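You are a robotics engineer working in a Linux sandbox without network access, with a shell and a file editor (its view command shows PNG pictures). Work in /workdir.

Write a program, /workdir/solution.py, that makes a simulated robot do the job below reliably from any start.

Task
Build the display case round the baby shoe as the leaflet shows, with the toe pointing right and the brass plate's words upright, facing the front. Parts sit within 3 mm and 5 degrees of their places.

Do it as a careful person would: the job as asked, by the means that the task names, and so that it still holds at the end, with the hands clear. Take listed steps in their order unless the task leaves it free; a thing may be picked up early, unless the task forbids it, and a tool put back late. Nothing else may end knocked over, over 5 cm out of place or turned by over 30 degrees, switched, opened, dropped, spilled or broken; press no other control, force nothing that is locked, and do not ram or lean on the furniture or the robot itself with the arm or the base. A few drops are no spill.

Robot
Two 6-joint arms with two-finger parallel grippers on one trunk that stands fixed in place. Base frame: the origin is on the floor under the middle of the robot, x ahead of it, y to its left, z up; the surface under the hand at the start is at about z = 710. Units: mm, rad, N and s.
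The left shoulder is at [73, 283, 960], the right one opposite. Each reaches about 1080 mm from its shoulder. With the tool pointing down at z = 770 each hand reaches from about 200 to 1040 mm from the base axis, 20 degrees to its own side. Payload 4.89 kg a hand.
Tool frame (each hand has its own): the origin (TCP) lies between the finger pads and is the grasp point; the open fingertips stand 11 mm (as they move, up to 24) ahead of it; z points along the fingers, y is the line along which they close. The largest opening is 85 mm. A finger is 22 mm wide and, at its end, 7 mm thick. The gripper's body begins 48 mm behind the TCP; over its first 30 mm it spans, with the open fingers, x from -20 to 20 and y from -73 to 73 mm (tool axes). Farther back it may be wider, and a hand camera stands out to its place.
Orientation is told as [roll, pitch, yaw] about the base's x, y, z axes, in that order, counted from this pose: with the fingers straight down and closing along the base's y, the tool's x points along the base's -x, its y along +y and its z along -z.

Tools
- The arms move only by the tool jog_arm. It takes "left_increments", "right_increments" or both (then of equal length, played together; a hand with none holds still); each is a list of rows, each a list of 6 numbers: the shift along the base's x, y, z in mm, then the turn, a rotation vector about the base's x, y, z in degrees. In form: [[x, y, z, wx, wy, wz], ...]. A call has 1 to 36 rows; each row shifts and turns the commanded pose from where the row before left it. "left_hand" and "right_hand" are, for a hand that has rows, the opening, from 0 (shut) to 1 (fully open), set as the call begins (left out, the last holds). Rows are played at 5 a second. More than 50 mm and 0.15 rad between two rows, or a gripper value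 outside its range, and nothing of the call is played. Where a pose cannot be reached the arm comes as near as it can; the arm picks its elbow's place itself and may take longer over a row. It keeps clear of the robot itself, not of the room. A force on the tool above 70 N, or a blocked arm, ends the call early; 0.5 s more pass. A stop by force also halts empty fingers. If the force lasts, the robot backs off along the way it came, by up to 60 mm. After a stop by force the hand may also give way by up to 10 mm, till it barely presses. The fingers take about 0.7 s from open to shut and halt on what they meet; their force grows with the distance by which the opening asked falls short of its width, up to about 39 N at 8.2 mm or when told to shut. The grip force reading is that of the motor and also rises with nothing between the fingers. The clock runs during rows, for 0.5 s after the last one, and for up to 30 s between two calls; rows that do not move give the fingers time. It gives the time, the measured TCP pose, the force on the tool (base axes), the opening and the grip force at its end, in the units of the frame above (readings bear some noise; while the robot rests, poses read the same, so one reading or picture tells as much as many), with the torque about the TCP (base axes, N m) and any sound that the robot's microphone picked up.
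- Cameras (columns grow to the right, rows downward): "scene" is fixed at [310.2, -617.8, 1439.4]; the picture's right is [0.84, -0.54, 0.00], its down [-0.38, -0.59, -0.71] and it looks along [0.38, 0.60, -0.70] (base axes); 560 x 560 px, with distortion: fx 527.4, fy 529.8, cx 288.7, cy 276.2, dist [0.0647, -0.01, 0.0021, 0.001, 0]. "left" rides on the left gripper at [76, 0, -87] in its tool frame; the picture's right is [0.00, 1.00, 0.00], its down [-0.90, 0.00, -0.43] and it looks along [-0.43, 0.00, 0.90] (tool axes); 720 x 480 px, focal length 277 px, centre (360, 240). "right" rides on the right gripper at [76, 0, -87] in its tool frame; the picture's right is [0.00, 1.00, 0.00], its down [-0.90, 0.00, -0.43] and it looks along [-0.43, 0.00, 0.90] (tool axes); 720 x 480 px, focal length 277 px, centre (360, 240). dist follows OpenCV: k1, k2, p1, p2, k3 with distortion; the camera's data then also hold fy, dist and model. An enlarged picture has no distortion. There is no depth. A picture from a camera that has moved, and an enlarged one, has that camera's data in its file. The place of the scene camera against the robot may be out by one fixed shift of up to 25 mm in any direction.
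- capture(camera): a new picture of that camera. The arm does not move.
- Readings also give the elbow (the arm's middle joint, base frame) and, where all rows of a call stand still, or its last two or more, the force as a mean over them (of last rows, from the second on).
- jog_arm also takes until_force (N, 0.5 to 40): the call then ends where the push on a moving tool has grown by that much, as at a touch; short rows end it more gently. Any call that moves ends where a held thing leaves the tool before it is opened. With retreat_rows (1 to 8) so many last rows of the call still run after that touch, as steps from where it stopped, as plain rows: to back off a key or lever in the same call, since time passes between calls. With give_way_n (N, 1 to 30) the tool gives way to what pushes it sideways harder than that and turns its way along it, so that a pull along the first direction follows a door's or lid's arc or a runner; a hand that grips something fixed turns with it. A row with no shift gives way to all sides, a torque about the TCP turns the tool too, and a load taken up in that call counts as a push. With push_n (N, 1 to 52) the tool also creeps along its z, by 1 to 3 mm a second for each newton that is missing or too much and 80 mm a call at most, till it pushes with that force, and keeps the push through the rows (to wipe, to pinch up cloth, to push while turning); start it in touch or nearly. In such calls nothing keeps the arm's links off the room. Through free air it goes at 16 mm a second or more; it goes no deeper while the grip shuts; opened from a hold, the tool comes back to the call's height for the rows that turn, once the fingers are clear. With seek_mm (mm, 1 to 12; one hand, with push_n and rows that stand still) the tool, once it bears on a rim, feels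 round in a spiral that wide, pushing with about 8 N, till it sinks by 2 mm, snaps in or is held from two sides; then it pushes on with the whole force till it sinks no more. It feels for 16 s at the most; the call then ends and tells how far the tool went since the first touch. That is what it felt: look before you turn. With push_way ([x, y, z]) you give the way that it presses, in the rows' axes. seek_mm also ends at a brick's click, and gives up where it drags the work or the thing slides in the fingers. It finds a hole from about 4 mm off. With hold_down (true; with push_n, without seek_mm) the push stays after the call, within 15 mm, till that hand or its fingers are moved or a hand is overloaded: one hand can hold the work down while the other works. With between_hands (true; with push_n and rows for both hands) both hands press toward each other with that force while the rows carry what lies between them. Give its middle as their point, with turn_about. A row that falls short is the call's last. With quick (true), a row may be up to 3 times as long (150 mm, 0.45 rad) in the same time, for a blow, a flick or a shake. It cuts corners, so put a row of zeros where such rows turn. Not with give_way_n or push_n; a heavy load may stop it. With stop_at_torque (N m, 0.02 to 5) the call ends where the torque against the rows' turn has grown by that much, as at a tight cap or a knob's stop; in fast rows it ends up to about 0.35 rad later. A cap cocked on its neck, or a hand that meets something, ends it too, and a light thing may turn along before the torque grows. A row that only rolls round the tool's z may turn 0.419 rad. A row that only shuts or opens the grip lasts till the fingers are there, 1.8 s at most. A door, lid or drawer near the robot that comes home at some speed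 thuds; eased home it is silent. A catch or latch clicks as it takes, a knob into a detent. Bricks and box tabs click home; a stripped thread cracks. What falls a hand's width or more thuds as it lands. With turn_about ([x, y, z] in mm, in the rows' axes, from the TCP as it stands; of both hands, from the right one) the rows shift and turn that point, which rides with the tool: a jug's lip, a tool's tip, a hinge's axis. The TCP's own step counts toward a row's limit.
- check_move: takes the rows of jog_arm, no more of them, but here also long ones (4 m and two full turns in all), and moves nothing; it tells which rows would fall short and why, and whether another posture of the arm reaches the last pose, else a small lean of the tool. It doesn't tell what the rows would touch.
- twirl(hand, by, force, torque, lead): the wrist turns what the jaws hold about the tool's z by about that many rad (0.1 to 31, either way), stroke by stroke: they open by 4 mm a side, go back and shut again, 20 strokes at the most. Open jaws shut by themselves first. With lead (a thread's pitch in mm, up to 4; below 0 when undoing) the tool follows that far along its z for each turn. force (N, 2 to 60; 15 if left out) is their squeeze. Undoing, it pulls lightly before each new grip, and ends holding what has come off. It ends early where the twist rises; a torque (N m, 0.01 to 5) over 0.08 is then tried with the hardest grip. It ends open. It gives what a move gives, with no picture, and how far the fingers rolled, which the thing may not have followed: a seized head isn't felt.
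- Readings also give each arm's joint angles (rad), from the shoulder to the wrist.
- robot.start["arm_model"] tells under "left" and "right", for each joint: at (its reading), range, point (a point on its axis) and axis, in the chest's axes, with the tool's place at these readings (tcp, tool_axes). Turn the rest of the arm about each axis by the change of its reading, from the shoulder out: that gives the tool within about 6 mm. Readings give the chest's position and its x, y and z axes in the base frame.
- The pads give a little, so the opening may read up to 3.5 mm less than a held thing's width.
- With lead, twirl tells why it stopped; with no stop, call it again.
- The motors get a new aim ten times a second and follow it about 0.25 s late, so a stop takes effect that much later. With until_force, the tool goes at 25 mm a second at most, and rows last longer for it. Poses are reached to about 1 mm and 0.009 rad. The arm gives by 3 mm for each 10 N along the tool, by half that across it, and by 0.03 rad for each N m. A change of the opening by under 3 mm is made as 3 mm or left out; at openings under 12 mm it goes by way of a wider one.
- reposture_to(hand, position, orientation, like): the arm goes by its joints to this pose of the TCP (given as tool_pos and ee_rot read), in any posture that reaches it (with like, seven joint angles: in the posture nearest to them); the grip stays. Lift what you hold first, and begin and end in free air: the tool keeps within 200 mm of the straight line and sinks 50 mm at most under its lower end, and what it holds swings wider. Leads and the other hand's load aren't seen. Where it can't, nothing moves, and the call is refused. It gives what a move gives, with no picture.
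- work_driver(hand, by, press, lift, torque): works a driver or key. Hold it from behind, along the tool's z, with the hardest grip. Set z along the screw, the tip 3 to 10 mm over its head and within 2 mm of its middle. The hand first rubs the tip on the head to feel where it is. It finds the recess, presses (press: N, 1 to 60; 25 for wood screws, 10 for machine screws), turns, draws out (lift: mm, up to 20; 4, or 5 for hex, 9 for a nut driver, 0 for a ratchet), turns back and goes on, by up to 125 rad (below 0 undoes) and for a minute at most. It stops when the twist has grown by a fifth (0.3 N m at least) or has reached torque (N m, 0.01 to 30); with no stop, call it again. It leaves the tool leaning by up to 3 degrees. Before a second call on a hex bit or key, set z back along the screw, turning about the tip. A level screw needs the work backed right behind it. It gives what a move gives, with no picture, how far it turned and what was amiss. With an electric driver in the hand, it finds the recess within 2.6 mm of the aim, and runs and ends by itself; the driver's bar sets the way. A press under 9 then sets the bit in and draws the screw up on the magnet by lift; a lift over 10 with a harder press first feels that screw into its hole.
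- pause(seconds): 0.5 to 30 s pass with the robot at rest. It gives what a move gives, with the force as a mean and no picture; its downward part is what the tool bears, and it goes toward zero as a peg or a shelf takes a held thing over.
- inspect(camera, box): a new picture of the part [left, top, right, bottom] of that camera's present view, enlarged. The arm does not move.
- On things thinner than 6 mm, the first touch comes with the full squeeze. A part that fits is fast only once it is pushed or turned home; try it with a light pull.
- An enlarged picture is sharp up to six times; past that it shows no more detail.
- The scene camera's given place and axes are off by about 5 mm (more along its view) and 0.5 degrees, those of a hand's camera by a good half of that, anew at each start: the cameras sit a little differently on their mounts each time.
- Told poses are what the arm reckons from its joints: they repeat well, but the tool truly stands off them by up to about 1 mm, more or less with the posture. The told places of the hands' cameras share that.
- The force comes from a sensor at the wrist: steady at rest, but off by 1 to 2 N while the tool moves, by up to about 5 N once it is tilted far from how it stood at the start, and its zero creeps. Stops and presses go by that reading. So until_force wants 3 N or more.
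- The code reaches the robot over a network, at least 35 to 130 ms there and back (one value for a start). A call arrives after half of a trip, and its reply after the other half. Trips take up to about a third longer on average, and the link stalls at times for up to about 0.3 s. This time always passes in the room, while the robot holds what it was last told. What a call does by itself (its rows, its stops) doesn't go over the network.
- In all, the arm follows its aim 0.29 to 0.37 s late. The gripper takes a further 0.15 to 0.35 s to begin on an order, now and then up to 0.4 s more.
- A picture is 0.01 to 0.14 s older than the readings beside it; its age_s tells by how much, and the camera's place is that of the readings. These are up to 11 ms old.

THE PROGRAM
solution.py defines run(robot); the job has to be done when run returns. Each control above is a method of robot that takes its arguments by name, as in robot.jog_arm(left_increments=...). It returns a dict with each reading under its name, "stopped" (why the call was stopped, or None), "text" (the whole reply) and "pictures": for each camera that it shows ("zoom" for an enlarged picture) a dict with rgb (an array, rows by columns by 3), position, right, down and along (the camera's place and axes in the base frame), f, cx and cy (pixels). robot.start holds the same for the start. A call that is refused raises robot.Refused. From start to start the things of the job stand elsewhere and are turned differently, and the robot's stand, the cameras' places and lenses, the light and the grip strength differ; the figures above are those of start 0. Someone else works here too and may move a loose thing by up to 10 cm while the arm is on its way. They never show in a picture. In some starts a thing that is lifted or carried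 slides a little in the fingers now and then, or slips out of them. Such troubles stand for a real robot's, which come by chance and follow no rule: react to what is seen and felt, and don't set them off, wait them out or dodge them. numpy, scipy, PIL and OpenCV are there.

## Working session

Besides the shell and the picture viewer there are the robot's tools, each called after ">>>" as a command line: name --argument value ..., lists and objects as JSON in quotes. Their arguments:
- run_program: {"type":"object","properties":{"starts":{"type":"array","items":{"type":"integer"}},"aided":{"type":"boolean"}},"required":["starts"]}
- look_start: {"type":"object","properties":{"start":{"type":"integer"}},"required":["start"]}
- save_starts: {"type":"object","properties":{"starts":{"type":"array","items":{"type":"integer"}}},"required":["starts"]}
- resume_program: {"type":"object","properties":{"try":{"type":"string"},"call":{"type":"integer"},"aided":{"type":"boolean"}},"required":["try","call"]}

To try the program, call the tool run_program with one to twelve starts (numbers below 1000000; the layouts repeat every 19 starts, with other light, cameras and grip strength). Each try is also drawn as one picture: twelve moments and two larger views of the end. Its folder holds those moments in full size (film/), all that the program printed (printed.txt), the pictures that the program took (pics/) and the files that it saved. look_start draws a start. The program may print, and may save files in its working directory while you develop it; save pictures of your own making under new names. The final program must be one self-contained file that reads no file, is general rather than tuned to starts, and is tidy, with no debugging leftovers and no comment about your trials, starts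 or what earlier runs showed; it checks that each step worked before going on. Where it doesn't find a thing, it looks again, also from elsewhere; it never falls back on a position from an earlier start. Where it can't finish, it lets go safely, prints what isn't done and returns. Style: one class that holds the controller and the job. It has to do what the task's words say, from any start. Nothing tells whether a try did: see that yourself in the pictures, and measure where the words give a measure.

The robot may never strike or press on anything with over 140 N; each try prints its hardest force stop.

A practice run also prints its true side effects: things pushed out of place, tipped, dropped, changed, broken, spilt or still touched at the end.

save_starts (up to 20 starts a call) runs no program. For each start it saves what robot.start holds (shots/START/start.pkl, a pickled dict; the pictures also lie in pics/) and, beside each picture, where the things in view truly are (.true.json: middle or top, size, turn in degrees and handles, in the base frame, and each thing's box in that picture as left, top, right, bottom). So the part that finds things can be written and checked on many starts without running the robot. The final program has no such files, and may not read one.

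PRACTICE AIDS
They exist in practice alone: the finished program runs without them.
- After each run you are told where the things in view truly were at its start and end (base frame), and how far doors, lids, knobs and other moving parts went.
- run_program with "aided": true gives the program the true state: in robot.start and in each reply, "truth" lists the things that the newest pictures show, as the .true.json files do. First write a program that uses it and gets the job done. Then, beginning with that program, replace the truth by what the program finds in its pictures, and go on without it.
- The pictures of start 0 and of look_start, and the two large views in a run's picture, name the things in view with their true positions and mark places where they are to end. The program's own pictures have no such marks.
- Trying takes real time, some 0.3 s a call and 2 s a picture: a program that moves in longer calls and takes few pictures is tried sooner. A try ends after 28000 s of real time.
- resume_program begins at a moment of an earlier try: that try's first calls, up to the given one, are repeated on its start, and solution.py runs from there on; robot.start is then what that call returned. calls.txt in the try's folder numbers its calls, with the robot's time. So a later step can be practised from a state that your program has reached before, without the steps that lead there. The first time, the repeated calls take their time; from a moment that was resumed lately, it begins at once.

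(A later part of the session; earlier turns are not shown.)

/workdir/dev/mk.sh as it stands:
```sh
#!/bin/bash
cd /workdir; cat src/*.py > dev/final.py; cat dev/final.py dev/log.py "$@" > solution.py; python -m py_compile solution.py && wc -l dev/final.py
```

```bash
cd /workdir; tail -n +231 src/60_build.py
```

```text
        return self.read_pose(self.held.hand)[2, 3]

    def measure_askew(self):
        """Finds how a pane sits that the jaws have taken as it lay, perhaps by a corner only."""
        part, hand = self.held.part, self.held.hand
        pose, pivot, others = self.held_pose(), inv(self.held.pose) @ frame((0, 0, -20)), self.screens(part)
        corners = corners_of(pose, part.kind.bounds, 30)
        views = [self.look(hand, corners), self.look(self.bring_other_hand(), corners)]
        self.park(OTHER[hand])
        as_planned = hone(views, part.kind.shape, pose, others)
        for turn in (0.45, 0.2, 0.08):
            pose = sweep(views, part.kind.shape, pose, pivot, {axis: (turn, turn / 15) for axis in (3, 4, 5)}, others)
        fit = max(as_planned, hone(views, part.kind.shape, pose, others), key=lambda option: option.support)
        if fit.support > (0.7 if self.opening(hand) > self.held.grip.width + 0.4 else 0.85):
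            self.held.pose = inv(self.read_pose(hand)) @ fit.pose

    def set_down(self, rest):
        """Sets the held part down on a board. A sheet is felt into its rack, at the spot where it goes deepest."""
        part, hand = self.held.part, self.held.hand
        self.carry(shifted(rest, [0, 0, 2 * HEADROOM + SAG]))
        if is_pane(part):
            self.measure_askew()
        floor, heights = (rest @ inv(self.held.pose))[2, 3], {}
        asides = sorted(np.linspace(-4.5, 4.5, 11), key=abs) if is_sheet(part) and abs(rest[2, 0]) < 0.5 else ()
        for aside in (*asides, None):
            offset = min(heights, key=heights.get, default=0) if aside is None else aside
            self.hover_at(shifted(rest @ frame((offset, 0, 0)), [0, 0, self.held_miss(rest)[2] - 3]))
            heights[offset] = self.lower(self.held_miss(rest)[2] + 20)
            if aside is None or heights[offset] < floor + 6:
                break
            self.shift(hand, [0, 0, 8], pace=4)
        part.pose, part.lost = self.held_pose(), True
        self.let_go()

    def relocate(self, part, plan):
        """Brings a part to a board by a plan; tells whether there was one to follow."""
        if plan is None or part.rescues >= MAX_RESCUES:
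            return False
        part.fitted, part.rescues = False, part.rescues + 1
        self.pick(part, plan, False)
        self.set_down(plan.end)
        return True

    def rescue(self, part):
        """Brings a part from any pose to a better one; tells whether there was a way."""
        return self.relocate(part, self.plan_rescue(part, 0.5) or self.plan_rescue(part, -1.0))

    def empty_hand(self):
        """Sets what is still held down on a board or, failing that, gently on what is below it."""
        part, hand = self.held.part, self.held.hand
        self.set_jaws(hand, 0)
        if self.opening(hand) > EMPTY_OPENING:
            grip = self.held.grip._replace(pose=inv(self.held.pose))
            for group in () if self.held.stuck else part.kind.rests:
                if plan := self.plan(part, [Plan(0, hand, None, grip, None)], self.rests(part, *group), -2):
                    self.held.stuck = True
                    self.set_down(plan.end)
                    return
            self.lower(corners_of(self.held_pose(), part.kind.bounds)[:, 2].min() - TABLE_HEIGHT + 20)
        part.pose, part.lost = self.held_pose(), True
        self.let_go()

    # ------------------------------------------------------------ bringing things within reach

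    def shortfall(self, base, placed):
        """How far the plinth or a board has to come forward for the hands to reach the parts at their poses."""
        def reached(distance, part, pose):
            pose = shifted(pose, (5 - distance) * base.pose[:3, 0])
            return any(self.can_work(self.nearer_hand(part.pose[:3, 3]), pose @ turn @ grip.pose)
                       for grip, turn in product(part.kind.grips, part.kind.turns) if grip.rank == 0)

        return next((d for d in range(0, 260, 10) if all(reached(d, *pair) for pair in placed)), 0)

    def pull_plinth(self, distance):
        """Draws the plinth nearer by its slot, keeping between the boards. Where an upright hand doesn't reach,
        a leaning one takes the slot by its ends; that grip holds for a short stroke only."""
        hand = self.nearer_hand(self.plinth.pose[:3, 3])
        grip, opening = frame((SLOT_X, 0, 26.5), -90 * SIDE[hand]), 26
        if not self.can_work(hand, self.plinth.pose @ grip):
            grip = frame((SLOT_X, 0, 2), 0, -30) @ frame((11, 0, fingertip_lead(SLOT_LENGTH)))
            opening, distance = FULL_OPENING, 35
        self.travel(hand, self.plinth.pose @ grip)
        self.set_jaws(hand, opening)
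        for slack, height in ((6.0, 40), (3.0, 0)):
            self.confirm(hand, self.plinth, slack)
            if not self.steer(hand, shifted(self.plinth.pose @ grip, [0, 0, height]), pace=4, until_force=6):
                raise self.lose(self.plinth, "has something in the fingers' way")
        self.set_jaws(hand, 0)
        before = self.read_pose(hand)
        lane = apply(inv(self.plinth.pose), [board.pose[:3, 3] for board in self.boards.values()])[:, 1].mean()
        stroke = [-distance, np.clip(lane, -distance / 7, distance / 7)]
        if self.opening(hand) > EMPTY_OPENING:
            self.shift(hand, self.plinth.pose[:3, :2] @ stroke, pace=5, until_force=35)
        self.set_jaws(hand, opening)
        self.note(self.plinth, shifted(self.plinth.pose, (self.read_pose(hand) - before)[:3, 3] * [1, 1, 0]))
        self.cross(hand)
        self.confirm(hand, self.plinth, 10.0)

    def slide_board(self, hand, distance):
        """Slides a board along itself, with two fingertips pressed on its free front part."""
        board = self.boards[hand]
        spots_to_press = [board.pose @ frame((x, 0, fingertip_lead(FULL_OPENING) + 10)) for x in (-100, -130, -70, -40)]
        pose = next((pose for pose in spots_to_press if self.clear(self.arm(hand, pose, FULL_OPENING), 5)), None)
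        if pose is None:
            raise RuntimeError(f"there is no room to slide the {board.name}")
        self.travel(hand, pose)
        self.set_jaws(hand, FULL_OPENING)
        if not self.move(hand, pose, pace=5, until_force=6):
            raise self.lose(board, "has something in the fingers' way")
        self.shift(hand, [0, 0, -15], pace=1, until_force=6)
        self.move(hand, push_n=15)
        self.shift(hand, distance * board.pose[:3, 0], pace=4, push_n=15)
        self.cross(hand)
        self.note(board, board.pose @ frame((distance, 0, 0)))
        self.review(board)

    def return_board(self, hand):
        """Slides a board back, till it is seen about where it stood."""
        distance = apply(inv(self.boards[hand].pose), self.slid_from[hand])[0]
        if distance > 15:
            self.slide_board(hand, distance)
        else:
            del self.slid_from[hand]

    # ------------------------------------------------------------ the whole job

    def neighbours(self, part, room):
        """The loose or later parts within so much room over the part or over its seat, the latest first."""
        spans = [(shifted(pose, [0, 0, 15]), part.kind.bounds) for pose in (part.pose, self.plinth.pose @ part.place)]
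        return [other for other in reversed(self.known(part, *self.bases))
                if (other.stage > part.stage or not other.fitted)
                and any(gap(span, (other.pose, other.kind.bounds)) < room for span in spans)]

    def attempt(self, part):
        """Fits the part, or first brings it to where it can be taken; tells whether there was a way."""
        seat = self.plinth.pose @ part.place
        for least in (1.5, -1.0):
            if plan := self.plan(part, self.takings(part, part.pose, part.kind.grips, least), [seat], least):
                self.install(part, plan)
                return True
        hand = self.nearer_hand(part.pose[:3, 3])
        racked = any(alike(self.boards[hand].pose @ frame(site) @ turn, part.pose, 10, 8)
                     for (side, site), turn in product(RACK_SITES, part.kind.turns) if side == hand)
        standing = [(other, other.pose) for other in self.parts if not other.fitted and tilt_of(other.pose) < 10]
        if racked and (distance := self.shortfall(self.boards[hand], standing)):
            self.slid_from.setdefault(hand, self.boards[hand].pose[:3, 3])
            self.slide_board(hand, -distance)
            return True
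        return any(self.takings(part, seat, part.kind.grips, -1.0)) and self.rescue(part)

    def advance(self, due):
        """Gets on with a part of a step of the leaflet that lies free, or else moves what stands in the way,
        or else makes do with the room that there is."""
        if not (any(self.attempt(part) for part in due if not self.neighbours(part, -4.5))
                or any(self.rescue(other) for other in self.neighbours(due[0], 30))
                or any(self.attempt(part) or self.relocate(part, self.plan_removal(part)) for part in due)):
            raise self.lose(due[0], "lies where no grip can take it")

    def step(self):
        """Does the next thing that the job calls for; tells whether nothing was left to do."""
        lost = [item for item in self.things if item.lost]
        todo = [part for part in self.parts if not part.fitted]
        if self.held:
            self.empty_hand()
        elif self.unsurveyed and not self.plinth.lost:
            self.survey(self.unsurveyed[0])
            del self.unsurveyed[0]
        elif lost:
            self.find(min(lost, key=lambda item: item.kind.glazed))
        elif self.doubtful:
            self.review(self.doubtful.pop())
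        elif todo:
            seats = [(part, self.plinth.pose @ part.place) for part in todo]
            if len(todo) > 4 and (distance := self.shortfall(self.plinth, seats)):
                self.pull_plinth(distance + 5)
            else:
                self.advance([part for part in todo if part.stage == todo[0].stage])
        elif self.slid_from:
            self.return_board(next(iter(self.slid_from)))
        else:
            return True
        return False

    def build(self):
        """Works step by step; after a setback it looks at everything again before it goes on."""
        setbacks = []
        for _ in range(MAX_STEPS):
            try:
                if self.step():
                    break
            except (RuntimeError, self.robot.Refused) as trouble:
                setbacks.append(str(trouble))
                self.doubtful = self.known(*self.parts)
                if setbacks.count(str(trouble)) >= MAX_SETBACKS:
                    break
        self.withdraw()
        missing = [part.name for part in self.parts if not part.fitted]
        if missing:
            print(f"Not fitted: {', '.join(missing)}.", *(f"Last trouble: {reason}." for reason in setbacks[-1:]))

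    def withdraw(self):
        """Leaves both hands empty and clear of the work."""
        for hand in (*SIDE, *SIDE):
            try:
                if self.held:
                    self.empty_hand()
                self.park(hand)
            except (RuntimeError, self.robot.Refused) as trouble:
                print(f"While withdrawing: {trouble}.")


def run(robot):
    CaseBuilder(robot).build()
```

```bash
cd /workdir; dev/mk.sh; rm -rf dev/src_037; cp -r src dev/src_037; awk 'length>120{print FILENAME": "FNR}' dev/final.py; tail -5 solution.py; wc -l solution.py dev/log.py
```

```text
1754 dev/final.py
def run(robot):
    t=_time.time()
    try: _run(Count(robot))
    except Exception: L(traceback.format_exc()); print(traceback.format_exc()[-150:])
    L('real',_time.time()-t)
  1877 solution.py
   123 dev/log.py
  2000 total
```

>>> run_program --starts '[324,325,326,327,328,329,330,331,332,333,334,335]'

```text
start 324: the program ran to its end; ended at 828 s after 425 calls; force stops 0; side effects: none; picture: runs/037_start324/film.png
truly, at the start (base frame, mm): stone plinth middle [906.0, 45.0, 727.0], turned -94.0 degrees; felt pad middle [717.0, 284.0, 727.0], turned -84.0 degrees; baby shoe middle [789.0, -157.0, 743.0], turned 26.0 degrees; corner post middle [774.0, 416.0, 768.0], turned -84.0 degrees; corner post middle [780.0, 356.0, 768.0], turned -84.0 degrees; corner post middle [786.0, 297.0, 768.0], turned -84.0 degrees; corner post middle [793.0, 237.0, 768.0], turned -84.0 degrees; back panel middle [945.0, 364.0, 767.0], turned -84.0 degrees; long pane middle [896.0, 359.0, 767.0], turned -84.0 degrees; short pane middle [842.0, 393.0, 767.0], turned -84.0 degrees; short pane middle [854.0, 274.0, 767.0], turned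 -84.0 degrees; case lid middle [940.0, -225.0, 741.0], turned -85.0 degrees; brass plate middle [752.0, -311.0, 734.0], turned -85.0 degrees; pane board middle [823.0, 331.0, 722.0], turned -84.0 degrees; black tin lid middle [890.0, 535.0, 727.0], turned -71.0 degrees; black polish tin middle [890.0, 535.0, 719.0], turned -71.0 degrees
truly, at the end (base frame, mm): stone plinth middle [804.0, 53.0, 727.0], turned -94.0 degrees; felt pad middle [813.0, 53.0, 743.0], turned -94.0 degrees; baby shoe middle [813.0, 51.0, 777.0], turned -94.0 degrees; corner post middle [768.0, 144.0, 784.0], turned -94.0 degrees; corner post middle [757.0, -32.0, 784.0], turned -92.0 degrees; corner post middle [868.0, 137.0, 784.0], turned -94.0 degrees; corner post middle [856.0, -39.0, 784.0], turned -95.0 degrees; back panel middle [863.0, 48.0, 783.0], turned -94.0 degrees; long pane middle [762.0, 55.0, 783.0], turned -94.0 degrees; short pane middle [819.0, 140.0, 783.0], turned -4.0 degrees; short pane middle [807.0, -36.0, 783.0], turned -4.0 degrees; case lid middle [813.0, 52.0, 845.0], turned -94.0 degrees; brass plate middle [735.0, 58.0, 750.0], turned -94.0 degrees
truly, parts that move: right desk drawer slides from 0 (shut) to 260 (open) mm: 0 at the start, 0 to 0 on the way, 0 at the end; left desk drawer slides from 0 (shut) to 260 (open) mm: 0 at the start, 0 to 0 on the way, 0 at the end

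start 325: the program ran to its end; ended at 761 s after 384 calls; force stops 0; side effects: none; picture: runs/037_start325/film.png
truly, at the start (base frame, mm): stone plinth middle [747.0, -111.0, 727.0], turned -97.0 degrees; felt pad middle [573.0, 152.0, 727.0], turned -89.0 degrees; baby shoe middle [639.0, -361.0, 743.0], turned -67.0 degrees; corner post middle [641.0, 278.0, 768.0], turned -89.0 degrees; corner post middle [642.0, 218.0, 768.0], turned -89.0 degrees; corner post middle [643.0, 158.0, 768.0], turned -89.0 degrees; corner post middle [643.0, 98.0, 768.0], turned -89.0 degrees; back panel middle [807.0, 209.0, 767.0], turned -89.0 degrees; long pane middle [757.0, 209.0, 767.0], turned -89.0 degrees; short pane middle [707.0, 248.0, 767.0], turned -89.0 degrees; short pane middle [708.0, 128.0, 767.0], turned -89.0 degrees; case lid middle [769.0, -371.0, 741.0], turned -89.0 degrees; brass plate middle [575.0, -443.0, 734.0], turned -89.0 degrees; case lid board middle [689.0, -372.0, 722.0], turned -89.0 degrees; pane board middle [682.0, 188.0, 722.0], turned -89.0 degrees; display case leaflet middle [987.0, -291.0, 843.0], turned -96.0 degrees
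truly, at the end (base frame, mm): stone plinth middle [747.0, -111.0, 727.0], turned -97.0 degrees; felt pad middle [755.0, -112.0, 743.0], turned -97.0 degrees; baby shoe middle [755.0, -112.0, 777.0], turned -97.0 degrees; corner post middle [716.0, -18.0, 784.0], turned -97.0 degrees; corner post middle [695.0, -193.0, 784.0], turned -97.0 degrees; corner post middle [816.0, -31.0, 784.0], turned -97.0 degrees; corner post middle [794.0, -205.0, 784.0], turned -97.0 degrees; back panel middle [804.0, -118.0, 783.0], turned -97.0 degrees; long pane middle [705.0, -106.0, 783.0], turned -97.0 degrees; short pane middle [767.0, -25.0, 783.0], turned -7.0 degrees; short pane middle [744.0, -200.0, 783.0], turned -7.0 degrees; case lid middle [755.0, -111.0, 846.0], turned -97.0 degrees; brass plate middle [678.0, -102.0, 750.0], turned -97.0 degrees; case lid board middle [689.0, -372.0, 722.0], turned -89.0 degrees; bar of soap middle [774.0, 529.0, 734.0], turned -82.0 degrees
truly, parts that move: right desk drawer slides from 0 (shut) to 260 (open) mm: 0 at the start, 0 to 0 on the way, 0 at the end; left desk drawer slides from 0 (shut) to 260 (open) mm: 0 at the start, 0 to 0 on the way, 0 at the end

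start 326: the program ran to its end; ended at 798 s after 408 calls; force stops 0; side effects: none; picture: runs/037_start326/film.png
truly, at the start (base frame, mm): stone plinth middle [828.0, -59.0, 727.0], turned -92.0 degrees; felt pad middle [703.0, 191.0, 727.0], turned -92.0 degrees; baby shoe middle [701.0, -241.0, 743.0], turned -161.0 degrees; corner post middle [778.0, 313.0, 768.0], turned -92.0 degrees; corner post middle [776.0, 254.0, 768.0], turned -92.0 degrees; corner post middle [773.0, 194.0, 768.0], turned -92.0 degrees; corner post middle [771.0, 134.0, 768.0], turned -92.0 degrees; back panel middle [940.0, 237.0, 767.0], turned -92.0 degrees; long pane middle [890.0, 239.0, 767.0], turned -92.0 degrees; short pane middle [842.0, 281.0, 767.0], turned -92.0 degrees; short pane middle [837.0, 161.0, 767.0], turned -92.0 degrees; case lid middle [855.0, -336.0, 741.0], turned -94.0 degrees; brass plate middle [656.0, -393.0, 734.0], turned -94.0 degrees; pane board middle [815.0, 222.0, 722.0], turned -92.0 degrees; case lid board middle [775.0, -331.0, 722.0], turned -94.0 degrees; black tin lid middle [902.0, 410.0, 727.0], turned -106.0 degrees
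truly, at the end (base frame, mm): stone plinth middle [797.0, -57.0, 727.0], turned -93.0 degrees; felt pad middle [805.0, -58.0, 743.0], turned -92.0 degrees; baby shoe middle [805.0, -58.0, 777.0], turned -93.0 degrees; corner post middle [759.0, 32.0, 784.0], turned -93.0 degrees; corner post middle [752.0, -144.0, 784.0], turned -93.0 degrees; corner post middle [859.0, 28.0, 784.0], turned -92.0 degrees; corner post middle [852.0, -148.0, 784.0], turned -93.0 degrees; back panel middle [855.0, -60.0, 783.0], turned -92.0 degrees; long pane middle [755.0, -56.0, 783.0], turned -93.0 degrees; short pane middle [809.0, 30.0, 783.0], turned -2.0 degrees; short pane middle [802.0, -146.0, 783.0], turned -2.0 degrees; case lid middle [805.0, -57.0, 845.0], turned -92.0 degrees; brass plate middle [727.0, -53.0, 750.0], turned -93.0 degrees
truly, parts that move: right desk drawer slides from 0 (shut) to 260 (open) mm: 0 at the start, 0 to 0 on the way, 0 at the end; left desk drawer slides from 0 (shut) to 260 (open) mm: 0 at the start, 0 to 0 on the way, 0 at the end

start 327: the program ran to its end; ended at 756 s after 390 calls; force stops 0; side effects: none; picture: runs/037_start327/film.png
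truly, at the start (base frame, mm): stone plinth middle [756.0, -40.0, 727.0], turned -88.0 degrees; felt pad middle [601.0, 213.0, 727.0], turned -88.0 degrees; baby shoe middle [635.0, -277.0, 743.0], turned -2.0 degrees; corner post middle [668.0, 340.0, 768.0], turned -88.0 degrees; corner post middle [669.0, 280.0, 768.0], turned -88.0 degrees; corner post middle [671.0, 220.0, 768.0], turned -88.0 degrees; corner post middle [673.0, 160.0, 768.0], turned -88.0 degrees; back panel middle [835.0, 275.0, 767.0], turned -88.0 degrees; long pane middle [785.0, 273.0, 767.0], turned -88.0 degrees; short pane middle [734.0, 312.0, 767.0], turned -88.0 degrees; short pane middle [737.0, 192.0, 767.0], turned -88.0 degrees; case lid middle [789.0, -294.0, 741.0], turned -83.0 degrees; brass plate middle [604.0, -388.0, 734.0], turned -83.0 degrees; black tin lid middle [779.0, 455.0, 727.0], turned -61.0 degrees; pane board middle [710.0, 251.0, 722.0], turned -88.0 degrees; black polish tin middle [779.0, 455.0, 719.0], turned -61.0 degrees
truly, at the end (base frame, mm): stone plinth middle [756.0, -40.0, 727.0], turned -88.0 degrees; felt pad middle [764.0, -41.0, 743.0], turned -88.0 degrees; baby shoe middle [765.0, -41.0, 777.0], turned -88.0 degrees; corner post middle [711.0, 46.0, 784.0], turned -89.0 degrees; corner post middle [716.0, -130.0, 784.0], turned -87.0 degrees; corner post middle [811.0, 50.0, 784.0], turned -88.0 degrees; corner post middle [817.0, -126.0, 784.0], turned -88.0 degrees; back panel middle [813.0, -38.0, 783.0], turned -88.0 degrees; long pane middle [713.0, -42.0, 783.0], turned -88.0 degrees; short pane middle [761.0, 48.0, 783.0], turned 2.0 degrees; short pane middle [767.0, -128.0, 783.0], turned 2.0 degrees; case lid middle [764.0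, -40.0, 845.0], turned -88.0 degrees; brass plate middle [686.0, -43.0, 750.0], turned -88.0 degrees
truly, parts that move: right desk drawer slides from 0 (shut) to 260 (open) mm: 0 at the start, 0 to 0 on the way, 0 at the end; left desk drawer slides from 0 (shut) to 260 (open) mm: 0 at the start, 0 to 0 on the way, 0 at the end

start 328: the program ran to its end; ended at 942 s after 476 calls; force stops 0; side effects: none; picture: runs/037_start328/film.png
truly, at the start (base frame, mm): stone plinth middle [817.0, -20.0, 727.0], turned -85.0 degrees; felt pad middle [668.0, 240.0, 727.0], turned -92.0 degrees; baby shoe middle [705.0, -254.0, 743.0], turned -66.0 degrees; corner post middle [742.0, 363.0, 768.0], turned -92.0 degrees; corner post middle [740.0, 303.0, 768.0], turned -92.0 degrees; corner post middle [738.0, 243.0, 768.0], turned -92.0 degrees; corner post middle [736.0, 183.0, 768.0], turned -92.0 degrees; back panel middle [905.0, 287.0, 767.0], turned -92.0 degrees; long pane middle [855.0, 289.0, 767.0], turned -92.0 degrees; short pane middle [806.0, 331.0, 767.0], turned -92.0 degrees; short pane middle [802.0, 211.0, 767.0], turned -92.0 degrees; case lid middle [834.0, -291.0, 741.0], turned -90.0 degrees; brass plate middle [639.0, -361.0, 734.0], turned -90.0 degrees; case lid board middle [754.0, -291.0, 722.0], turned -90.0 degrees; right desk drawer middle [706.0, -176.0, 615.0], slid to 0.0 (shut 0.0, open 260.0); pane board middle [779.0, 271.0, 722.0], turned -92.0 degrees
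truly, at the end (base frame, mm): stone plinth middle [806.0, -21.0, 727.0], turned -85.0 degrees; felt pad middle [814.0, -20.0, 743.0], turned -85.0 degrees; baby shoe middle [814.0, -20.0, 777.0], turned -85.0 degrees; corner post middle [757.0, 64.0, 784.0], turned -85.0 degrees; corner post middle [772.0, -112.0, 784.0], turned -85.0 degrees; corner post middle [857.0, 72.0, 784.0], turned -85.0 degrees; corner post middle [872.0, -104.0, 784.0], turned -85.0 degrees; back panel middle [864.0, -16.0, 783.0], turned -85.0 degrees; long pane middle [764.0, -24.0, 783.0], turned -85.0 degrees; short pane middle [807.0, 68.0, 783.0], turned 5.0 degrees; short pane middle [822.0, -108.0, 783.0], turned 5.0 degrees; case lid middle [814.0, -20.0, 845.0], turned -85.0 degrees; brass plate middle [736.0, -26.0, 750.0], turned -85.0 degrees
truly, parts that move: right desk drawer slides from 0 (shut) to 260 (open) mm: 0 at the start, 0 to 0 on the way, 0 at the end; left desk drawer slides from 0 (shut) to 260 (open) mm: 0 at the start, 0 to 0 on the way, 0 at the end

start 329: the program ran to its end; ended at 915 s after 474 calls; force stops 0; side effects: none; picture: runs/037_start329/film.png
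truly, at the start (base frame, mm): stone plinth middle [735.0, -106.0, 727.0], turned -89.0 degrees; felt pad middle [597.0, 138.0, 727.0], turned -89.0 degrees; baby shoe middle [653.0, -327.0, 743.0], turned -50.0 degrees; corner post middle [665.0, 264.0, 768.0], turned -89.0 degrees; corner post middle [666.0, 204.0, 768.0], turned -89.0 degrees; corner post middle [667.0, 144.0, 768.0], turned -89.0 degrees; corner post middle [668.0, 84.0, 768.0], turned -89.0 degrees; back panel middle [831.0, 196.0, 767.0], turned -89.0 degrees; long pane middle [781.0, 195.0, 767.0], turned -89.0 degrees; short pane middle [731.0, 234.0, 767.0], turned -89.0 degrees; short pane middle [732.0, 114.0, 767.0], turned -89.0 degrees; case lid middle [789.0, -392.0, 741.0], turned -89.0 degrees; brass plate middle [596.0, -465.0, 734.0], turned -89.0 degrees; pane board middle [707.0, 174.0, 722.0], turned -89.0 degrees; case lid board middle [709.0, -393.0, 722.0], turned -89.0 degrees; black tin lid middle [792.0, 362.0, 727.0], turned -92.0 degrees
truly, at the end (base frame, mm): stone plinth middle [735.0, -106.0, 727.0], turned -89.0 degrees; felt pad middle [744.0, -106.0, 743.0], turned -89.0 degrees; baby shoe middle [744.0, -106.0, 777.0], turned -90.0 degrees; corner post middle [692.0, -18.0, 784.0], turned -89.0 degrees; corner post middle [694.0, -194.0, 784.0], turned -89.0 degrees; corner post middle [792.0, -17.0, 784.0], turned -89.0 degrees; corner post middle [794.0, -193.0, 784.0], turned -89.0 degrees; back panel middle [793.0, -105.0, 783.0], turned -89.0 degrees; long pane middle [693.0, -106.0, 783.0], turned -89.0 degrees; short pane middle [743.0, -17.0, 783.0], turned 1.0 degrees; short pane middle [745.0, -194.0, 783.0], turned 1.0 degrees; case lid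 middle [744.0, -105.0, 846.0], turned -89.0 degrees; brass plate middle [665.0, -106.0, 750.0], turned -89.0 degrees; bar of soap middle [751.0, 511.0, 734.0], turned -82.0 degrees; case lid board middle [709.0, -393.0, 722.0], turned -89.0 degrees; soap dish middle [751.0, 511.0, 722.0], turned -82.0 degrees
truly, parts that move: right desk drawer slides from 0 (shut) to 260 (open) mm: 0 at the start, 0 to 0 on the way, 0 at the end; left desk drawer slides from 0 (shut) to 260 (open) mm: 0 at the start, 0 to 0 on the way, 0 at the end

start 330: the program ran to its end; ended at 804 s after 426 calls; force stops 0; side effects: none; picture: runs/037_start330/film.png
truly, at the start (base frame, mm): stone plinth middle [826.0, 116.0, 727.0], turned -91.0 degrees; felt pad middle [639.0, 359.0, 727.0], turned -84.0 degrees; baby shoe middle [735.0, -113.0, 743.0], turned 121.0 degrees; corner post middle [696.0, 491.0, 768.0], turned -84.0 degrees; corner post middle [702.0, 431.0, 768.0], turned -84.0 degrees; corner post middle [708.0, 371.0, 768.0], turned -84.0 degrees; corner post middle [714.0, 312.0, 768.0], turned -84.0 degrees; back panel middle [867.0, 437.0, 767.0], turned -84.0 degrees; long pane middle [817.0, 432.0, 767.0], turned -84.0 degrees; short pane middle [764.0, 467.0, 767.0], turned -84.0 degrees; short pane middle [776.0, 348.0, 767.0], turned -84.0 degrees; case lid middle [879.0, -144.0, 741.0], turned -84.0 degrees; brass plate middle [692.0, -233.0, 734.0], turned -84.0 degrees; case lid board middle [800.0, -152.0, 722.0], turned -84.0 degrees; pane board middle [745.0, 405.0, 722.0], turned -84.0 degrees; right desk drawer middle [731.0, -48.0, 615.0], slid to 0.0 (shut 0.0, open 260.0)
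truly, at the end (base frame, mm): stone plinth middle [761.0, 97.0, 727.0], turned -92.0 degrees; felt pad middle [769.0, 96.0, 743.0], turned -92.0 degrees; baby shoe middle [770.0, 97.0, 777.0], turned -93.0 degrees; corner post middle [724.0, 187.0, 784.0], turned -93.0 degrees; corner post middle [715.0, 11.0, 784.0], turned -92.0 degrees; corner post middle [823.0, 182.0, 784.0], turned -93.0 degrees; corner post middle [816.0, 6.0, 784.0], turned -93.0 degrees; back panel middle [820.0, 93.0, 783.0], turned -92.0 degrees; long pane middle [719.0, 99.0, 783.0], turned -93.0 degrees; short pane middle [773.0, 185.0, 783.0], turned -2.0 degrees; short pane middle [766.0, 8.0, 783.0], turned -3.0 degrees; case lid middle [770.0, 96.0, 846.0], turned -93.0 degrees; brass plate middle [692.0, 100.0, 750.0], turned -93.0 degrees
truly, parts that move: right desk drawer slides from 0 (shut) to 260 (open) mm: 0 at the start, 0 to 0 on the way, 0 at the end; left desk drawer slides from 0 (shut) to 260 (open) mm: 0 at the start, 0 to 0 on the way, 0 at the end

start 331: the program ran to its end; ended at 883 s after 455 calls; force stops 0; side effects: none; picture: runs/037_start331/film.png
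truly, at the start (base frame, mm): stone plinth middle [820.0, -233.0, 727.0], turned -108.0 degrees; felt pad middle [690.0, 46.0, 727.0], turned -97.0 degrees; baby shoe middle [663.0, -397.0, 743.0], turned 166.0 degrees; corner post middle [774.0, 162.0, 768.0], turned -97.0 degrees; corner post middle [767.0, 102.0, 768.0], turned -97.0 degrees; corner post middle [760.0, 43.0, 768.0], turned -97.0 degrees; corner post middle [753.0, -17.0, 768.0], turned -97.0 degrees; back panel middle [930.0, 73.0, 767.0], turned -97.0 degrees; long pane middle [880.0, 79.0, 767.0], turned -97.0 degrees; short pane middle [835.0, 124.0, 767.0], turned -97.0 degrees; short pane middle [821.0, 5.0, 767.0], turned -97.0 degrees; case lid middle [817.0, -498.0, 741.0], turned -97.0 degrees; brass plate middle [615.0, -545.0, 734.0], turned -97.0 degrees; case lid board middle [738.0, -488.0, 722.0], turned -97.0 degrees; right desk drawer middle [693.0, -372.0, 615.0], slid to 0.0 (shut 0.0, open 260.0); pane board middle [803.0, 68.0, 722.0], turned -97.0 degrees
truly, at the end (base frame, mm): stone plinth middle [691.0, -188.0, 727.0], turned -107.0 degrees; felt pad middle [698.0, -191.0, 743.0], turned -107.0 degrees; baby shoe middle [698.0, -190.0, 777.0], turned -108.0 degrees; corner post middle [677.0, -92.0, 784.0], turned -108.0 degrees; corner post middle [624.0, -260.0, 784.0], turned -109.0 degrees; corner post middle [772.0, -122.0, 784.0], turned -108.0 degrees; corner post middle [720.0, -290.0, 784.0], turned -107.0 degrees; back panel middle [746.0, -206.0, 783.0], turned -107.0 degrees; long pane middle [651.0, -175.0, 783.0], turned -107.0 degrees; short pane middle [725.0, -107.0, 783.0], turned -18.0 degrees; short pane middle [673.0, -275.0, 783.0], turned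 -17.0 degrees; case lid middle [698.0, -191.0, 845.0], turned -107.0 degrees; brass plate middle [624.0, -167.0, 750.0], turned -107.0 degrees; case lid board middle [738.0, -488.0, 722.0], turned -97.0 degrees
truly, parts that move: right desk drawer slides from 0 (shut) to 260 (open) mm: 0 at the start, 0 to 0 on the way, 0 at the end; left desk drawer slides from 0 (shut) to 260 (open) mm: 0 at the start, 0 to 0 on the way, 0 at the end

start 332: the program ran to its end; ended at 859 s after 433 calls; force stops 0; side effects: none; picture: runs/037_start332/film.png
truly, at the start (base frame, mm): stone plinth middle [874.0, 16.0, 727.0], turned -86.0 degrees; felt pad middle [714.0, 280.0, 727.0], turned -88.0 degrees; baby shoe middle [748.0, -194.0, 743.0], turned 39.0 degrees; corner post middle [781.0, 407.0, 768.0], turned -88.0 degrees; corner post middle [782.0, 347.0, 768.0], turned -88.0 degrees; corner post middle [784.0, 287.0, 768.0], turned -88.0 degrees; corner post middle [786.0, 227.0, 768.0], turned -88.0 degrees; back panel middle [948.0, 342.0, 767.0], turned -88.0 degrees; long pane middle [898.0, 340.0, 767.0], turned -88.0 degrees; short pane middle [847.0, 379.0, 767.0], turned -88.0 degrees; short pane middle [850.0, 259.0, 767.0], turned -88.0 degrees; case lid middle [915.0, -248.0, 741.0], turned -85.0 degrees; brass plate middle [727.0, -335.0, 734.0], turned -85.0 degrees; pane board middle [823.0, 318.0, 722.0], turned -88.0 degrees; case lid board middle [836.0, -255.0, 722.0], turned -85.0 degrees; left desk drawer middle [763.0, 367.0, 615.0], slid to 0.0 (shut 0.0, open 260.0)
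truly, at the end (base frame, mm): stone plinth middle [821.0, 19.0, 727.0], turned -86.0 degrees; felt pad middle [829.0, 19.0, 743.0], turned -86.0 degrees; baby shoe middle [830.0, 18.0, 777.0], turned -87.0 degrees; corner post middle [774.0, 104.0, 784.0], turned -86.0 degrees; corner post middle [786.0, -72.0, 784.0], turned -86.0 degrees; corner post middle [874.0, 110.0, 784.0], turned -86.0 degrees; corner post middle [885.0, -65.0, 784.0], turned -86.0 degrees; back panel middle [879.0, 22.0, 783.0], turned -86.0 degrees; long pane middle [780.0, 16.0, 783.0], turned -86.0 degrees; short pane middle [824.0, 107.0, 783.0], turned 3.0 degrees; short pane middle [835.0, -68.0, 783.0], turned 3.0 degrees; case lid middle [830.0, 20.0, 845.0], turned -86.0 degrees; brass plate middle [752.0, 14.0, 750.0], turned -86.0 degrees
truly, parts that move: left desk drawer slides from 0 (shut) to 260 (open) mm: 0 at the start, 0 to 0 on the way, 0 at the end; right desk drawer slides from 0 (shut) to 260 (open) mm: 0 at the start, 0 to 0 on the way, 0 at the end

start 333: the program ran to its end; ended at 961 s after 474 calls; force stops 0; side effects: none; picture: runs/037_start333/film.png
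truly, at the start (base frame, mm): stone plinth middle [777.0, -108.0, 727.0], turned -95.0 degrees; felt pad middle [639.0, 168.0, 727.0], turned -96.0 degrees; baby shoe middle [622.0, -269.0, 743.0], turned -89.0 degrees; corner post middle [721.0, 286.0, 768.0], turned -96.0 degrees; corner post middle [715.0, 226.0, 768.0], turned -96.0 degrees; corner post middle [709.0, 166.0, 768.0], turned -96.0 degrees; corner post middle [703.0, 107.0, 768.0], turned -96.0 degrees; back panel middle [878.0, 199.0, 767.0], turned -96.0 degrees; long pane middle [828.0, 204.0, 767.0], turned -96.0 degrees; short pane middle [783.0, 249.0, 767.0], turned -96.0 degrees; short pane middle [770.0, 130.0, 767.0], turned -96.0 degrees; case lid middle [774.0, -373.0, 741.0], turned -96.0 degrees; brass plate middle [573.0, -423.0, 734.0], turned -96.0 degrees; case lid board middle [695.0, -365.0, 722.0], turned -96.0 degrees; display case leaflet middle [1049.0, -297.0, 843.0], turned -93.0 degrees; right desk drawer middle [648.0, -250.0, 615.0], slid to 0.0 (shut 0.0, open 260.0)
truly, at the end (base frame, mm): stone plinth middle [757.0, -105.0, 727.0], turned -95.0 degrees; felt pad middle [765.0, -107.0, 743.0], turned -95.0 degrees; baby shoe middle [764.0, -106.0, 777.0], turned -96.0 degrees; corner post middle [724.0, -13.0, 784.0], turned -95.0 degrees; corner post middle [707.0, -189.0, 784.0], turned -95.0 degrees; corner post middle [823.0, -23.0, 784.0], turned -95.0 degrees; corner post middle [807.0, -198.0, 784.0], turned -95.0 degrees; back panel middle [815.0, -111.0, 783.0], turned -95.0 degrees; long pane middle [716.0, -101.0, 783.0], turned -95.0 degrees; short pane middle [774.0, -18.0, 783.0], turned -6.0 degrees; short pane middle [758.0, -194.0, 783.0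], turned -5.0 degrees; case lid middle [765.0, -106.0, 845.0], turned -95.0 degrees; brass plate middle [688.0, -99.0, 750.0], turned -95.0 degrees; case lid board middle [695.0, -365.0, 722.0], turned -96.0 degrees
truly, parts that move: right desk drawer slides from 0 (shut) to 260 (open) mm: 0 at the start, 0 to 0 on the way, 0 at the end; left desk drawer slides from 0 (shut) to 260 (open) mm: 0 at the start, 0 to 0 on the way, 0 at the end

start 334: the program ran to its end; ended at 791 s after 398 calls; force stops 0; side effects: none; picture: runs/037_start334/film.png
truly, at the start (base frame, mm): stone plinth middle [783.0, 3.0, 727.0], turned -93.0 degrees; felt pad middle [662.0, 255.0, 727.0], turned -93.0 degrees; baby shoe middle [680.0, -196.0, 743.0], turned -65.0 degrees; corner post middle [738.0, 376.0, 768.0], turned -93.0 degrees; corner post middle [735.0, 316.0, 768.0], turned -93.0 degrees; corner post middle [732.0, 257.0, 768.0], turned -93.0 degrees; corner post middle [729.0, 197.0, 768.0], turned -93.0 degrees; back panel middle [899.0, 298.0, 767.0], turned -93.0 degrees; long pane middle [849.0, 300.0, 767.0], turned -93.0 degrees; short pane middle [801.0, 343.0, 767.0], turned -93.0 degrees; short pane middle [795.0, 223.0, 767.0], turned -93.0 degrees; case lid middle [810.0, -268.0, 741.0], turned -88.0 degrees; brass plate middle [617.0, -344.0, 734.0], turned -88.0 degrees; pane board middle [773.0, 284.0, 722.0], turned -93.0 degrees; black tin lid middle [862.0, 480.0, 727.0], turned -92.0 degrees; black polish tin middle [862.0, 480.0, 719.0], turned -92.0 degrees
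truly, at the end (base frame, mm): stone plinth middle [783.0, 3.0, 727.0], turned -93.0 degrees; felt pad middle [791.0, 3.0, 743.0], turned -93.0 degrees; baby shoe middle [792.0, 3.0, 777.0], turned -94.0 degrees; corner post middle [746.0, 93.0, 784.0], turned -93.0 degrees; corner post middle [737.0, -83.0, 784.0], turned -93.0 degrees; corner post middle [846.0, 88.0, 784.0], turned -93.0 degrees; corner post middle [837.0, -87.0, 784.0], turned -92.0 degrees; back panel middle [842.0, 0.0, 783.0], turned -93.0 degrees; long pane middle [741.0, 5.0, 783.0], turned -93.0 degrees; short pane middle [797.0, 90.0, 783.0], turned -3.0 degrees; short pane middle [787.0, -85.0, 783.0], turned -3.0 degrees; case lid middle [792.0, 3.0, 845.0], turned -93.0 degrees; brass plate middle [714.0, 8.0, 750.0], turned -93.0 degrees
truly, parts that move: right desk drawer slides from 0 (shut) to 260 (open) mm: 0 at the start, 0 to 0 on the way, 0 at the end; left desk drawer slides from 0 (shut) to 260 (open) mm: 0 at the start, 0 to 0 on the way, 0 at the end

start 335: the program ran to its end; ended at 930 s after 479 calls; force stops 0; side effects: none; picture: runs/037_start335/film.png
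truly, at the start (base frame, mm): stone plinth middle [891.0, -45.0, 727.0], turned -94.0 degrees; felt pad middle [775.0, 209.0, 727.0], turned -94.0 degrees; baby shoe middle [775.0, -228.0, 743.0], turned -21.0 degrees; corner post middle [853.0, 329.0, 768.0], turned -94.0 degrees; corner post middle [849.0, 269.0, 768.0], turned -94.0 degrees; corner post middle [845.0, 209.0, 768.0], turned -94.0 degrees; corner post middle [840.0, 149.0, 768.0], turned -94.0 degrees; back panel middle [1013.0, 247.0, 767.0], turned -94.0 degrees; long pane middle [963.0, 251.0, 767.0], turned -94.0 degrees; short pane middle [916.0, 294.0, 767.0], turned -94.0 degrees; short pane middle [907.0, 174.0, 767.0], turned -94.0 degrees; case lid middle [917.0, -309.0, 741.0], turned -92.0 degrees; brass plate middle [720.0, -374.0, 734.0], turned -92.0 degrees; pane board middle [887.0, 236.0, 722.0], turned -94.0 degrees; black tin lid middle [970.0, 418.0, 727.0], turned -76.0 degrees; black polish tin middle [970.0, 418.0, 719.0], turned -76.0 degrees
truly, at the end (base frame, mm): stone plinth middle [811.0, -35.0, 727.0], turned -94.0 degrees; felt pad middle [819.0, -36.0, 743.0], turned -94.0 degrees; baby shoe middle [820.0, -36.0, 777.0], turned -94.0 degrees; corner post middle [776.0, 57.0, 784.0], turned -94.0 degrees; corner post middle [763.0, -119.0, 784.0], turned -95.0 degrees; corner post middle [876.0, 49.0, 784.0], turned -94.0 degrees; corner post middle [863.0, -127.0, 784.0], turned -95.0 degrees; back panel middle [869.0, -39.0, 783.0], turned -94.0 degrees; long pane middle [770.0, -31.0, 783.0], turned -94.0 degrees; short pane middle [826.0, 53.0, 783.0], turned -4.0 degrees; short pane middle [812.0, -123.0, 783.0], turned -4.0 degrees; case lid middle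 [820.0, -35.0, 846.0], turned -94.0 degrees; brass plate middle [742.0, -29.0, 750.0], turned -94.0 degrees
truly, parts that move: right desk drawer slides from 0 (shut) to 260 (open) mm: 0 at the start, 0 to 0 on the way, 0 at the end; left desk drawer slides from 0 (shut) to 260 (open) mm: 0 at the start, 0 to 0 on the way, 0 at the end
```

```bash
cd /workdir; ls runs/037_start324; ls dev; grep "^!!" runs/037_*/log.txt; cat runs/037_*/printed.txt | head -20; grep -h "^real" runs/037_*/log.txt
```

```text
calls.txt
film
film.png
log.txt
pics
printed.txt
solution.py
state0.pkl
state118.pkl
state153.pkl
state178.pkl
state201.pkl
state227.pkl
state24.pkl
state253.pkl
state288.pkl
state323.pkl
state356.pkl
state391.pkl
state402.pkl
state424.pkl
state49.pkl
state5.pkl
state60.pkl
state91.pkl
v001.pkl
v002.pkl
v003.pkl
v004.pkl
v005.pkl
v006.pkl
v007.pkl
v008.pkl
v009.pkl
v010.pkl
v011.pkl
v012.pkl
v013.pkl
v014.pkl
v015.pkl
v016.pkl
v017.pkl
v018.pkl
v019.pkl
v020.pkl
v021.pkl
v022.pkl
v023.pkl
v024.pkl
v025.pkl
v026.pkl
v027.pkl
v028.pkl
v029.pkl
v030.pkl
v031.pkl
v032.pkl
v033.pkl
v034.pkl
v035.pkl
v036.pkl
v037.pkl
v038.pkl
v039.pkl
v040.pkl
v041.pkl
v042.pkl
v043.pkl
v044.pkl
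v045.pkl
v046.pkl
v047.pkl
v048.pkl
v049.pkl
v050.pkl
v051.pkl
v052.pkl
v053.pkl
v054.pkl
v055.pkl
v056.pkl
v057.pkl
v058.pkl
v059.pkl
v060.pkl
v061.pkl
v062.pkl
v063.pkl
v064.pkl
v065.pkl
v066.pkl
v067.pkl
v068.pkl
v069.pkl
v070.pkl
v071.pkl
v072.pkl
v073.pkl
v074.pkl
v075.pkl
v076.pkl
v077.pkl
v078.pkl
v079.pkl
v080.pkl
v081.pkl
v082.pkl
v083.pkl
v084.pkl
v085.pkl
v086.pkl
v087.pkl
v088.pkl
v089.pkl
v090.pkl
v091.pkl
v092.pkl
v093.pkl
v094.pkl
v095.pkl
v096.pkl
v097.pkl
v098.pkl
v099.pkl
v100.pkl
v101.pkl
v102.pkl
v103.pkl
v104.pkl
v105.pkl
v106.pkl
v107.pkl
v108.pkl
v109.pkl
v110.pkl
v111.pkl
v112.pkl
v113.pkl
v114.pkl
v115.pkl
v116.pkl
v117.pkl
v118.pkl
v119.pkl
v120.pkl
v121.pkl
X_left0.pkl
_e.py
_rs.py
_t.py
_x.py
a.png
b.png
c.png
collect.py
collect2.py
core.py
d.png
d10.py
d11.py
d12.py
d13.py
d2.py
d3.py
d4.py
d5.py
d6.py
d7.py
d8.py
d9.py
d_plinth.py
drops.py
ed.py
final.py
fits
inject.py
inject2.py
kin.py
leaf4.png
lib.py
log.py
m_left_0.png
m_left_1.png
m_right_0.png
m_right_1.png
m_scene_0.png
m_scene_1.png
mk.sh
mont.py
ov.py
rs.sh
rv.py
s_3.py
s_4.py
s_rest.py
s_x.py
shoe1.py
shoe2.py
side_pose.pkl
sm.py
sr.py
src_025
src_029
src_033
src_034
src_037
src_old
t_cal.py
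t_crop.py
t_grips.py
t_hunt.py
t_plan.py
t_posts.py
t_rescue.py
t_search.py
t_shoe.py
t_state.py
t_true.py
tr.py
util.py
runs/037_start328/log.txt:!! c122 the way of the baby shoe was cut short
runs/037_start329/log.txt:!! c109 the way of the baby shoe was cut short
runs/037_start330/log.txt:!! c55 the plinth has something in the fingers' way
runs/037_start333/log.txt:!! c371 the left pane is not where it should be
real 2453.6439702510834
real 2235.973723888397
real 2310.765825510025
real 2248.596146583557
real 2660.3198115825653
real 2598.4812541007996
real 2334.9840919971466
real 2464.793785572052
real 2465.168432235718
real 2658.8294179439545
real 2297.0378313064575
real 2669.3727674484253
```

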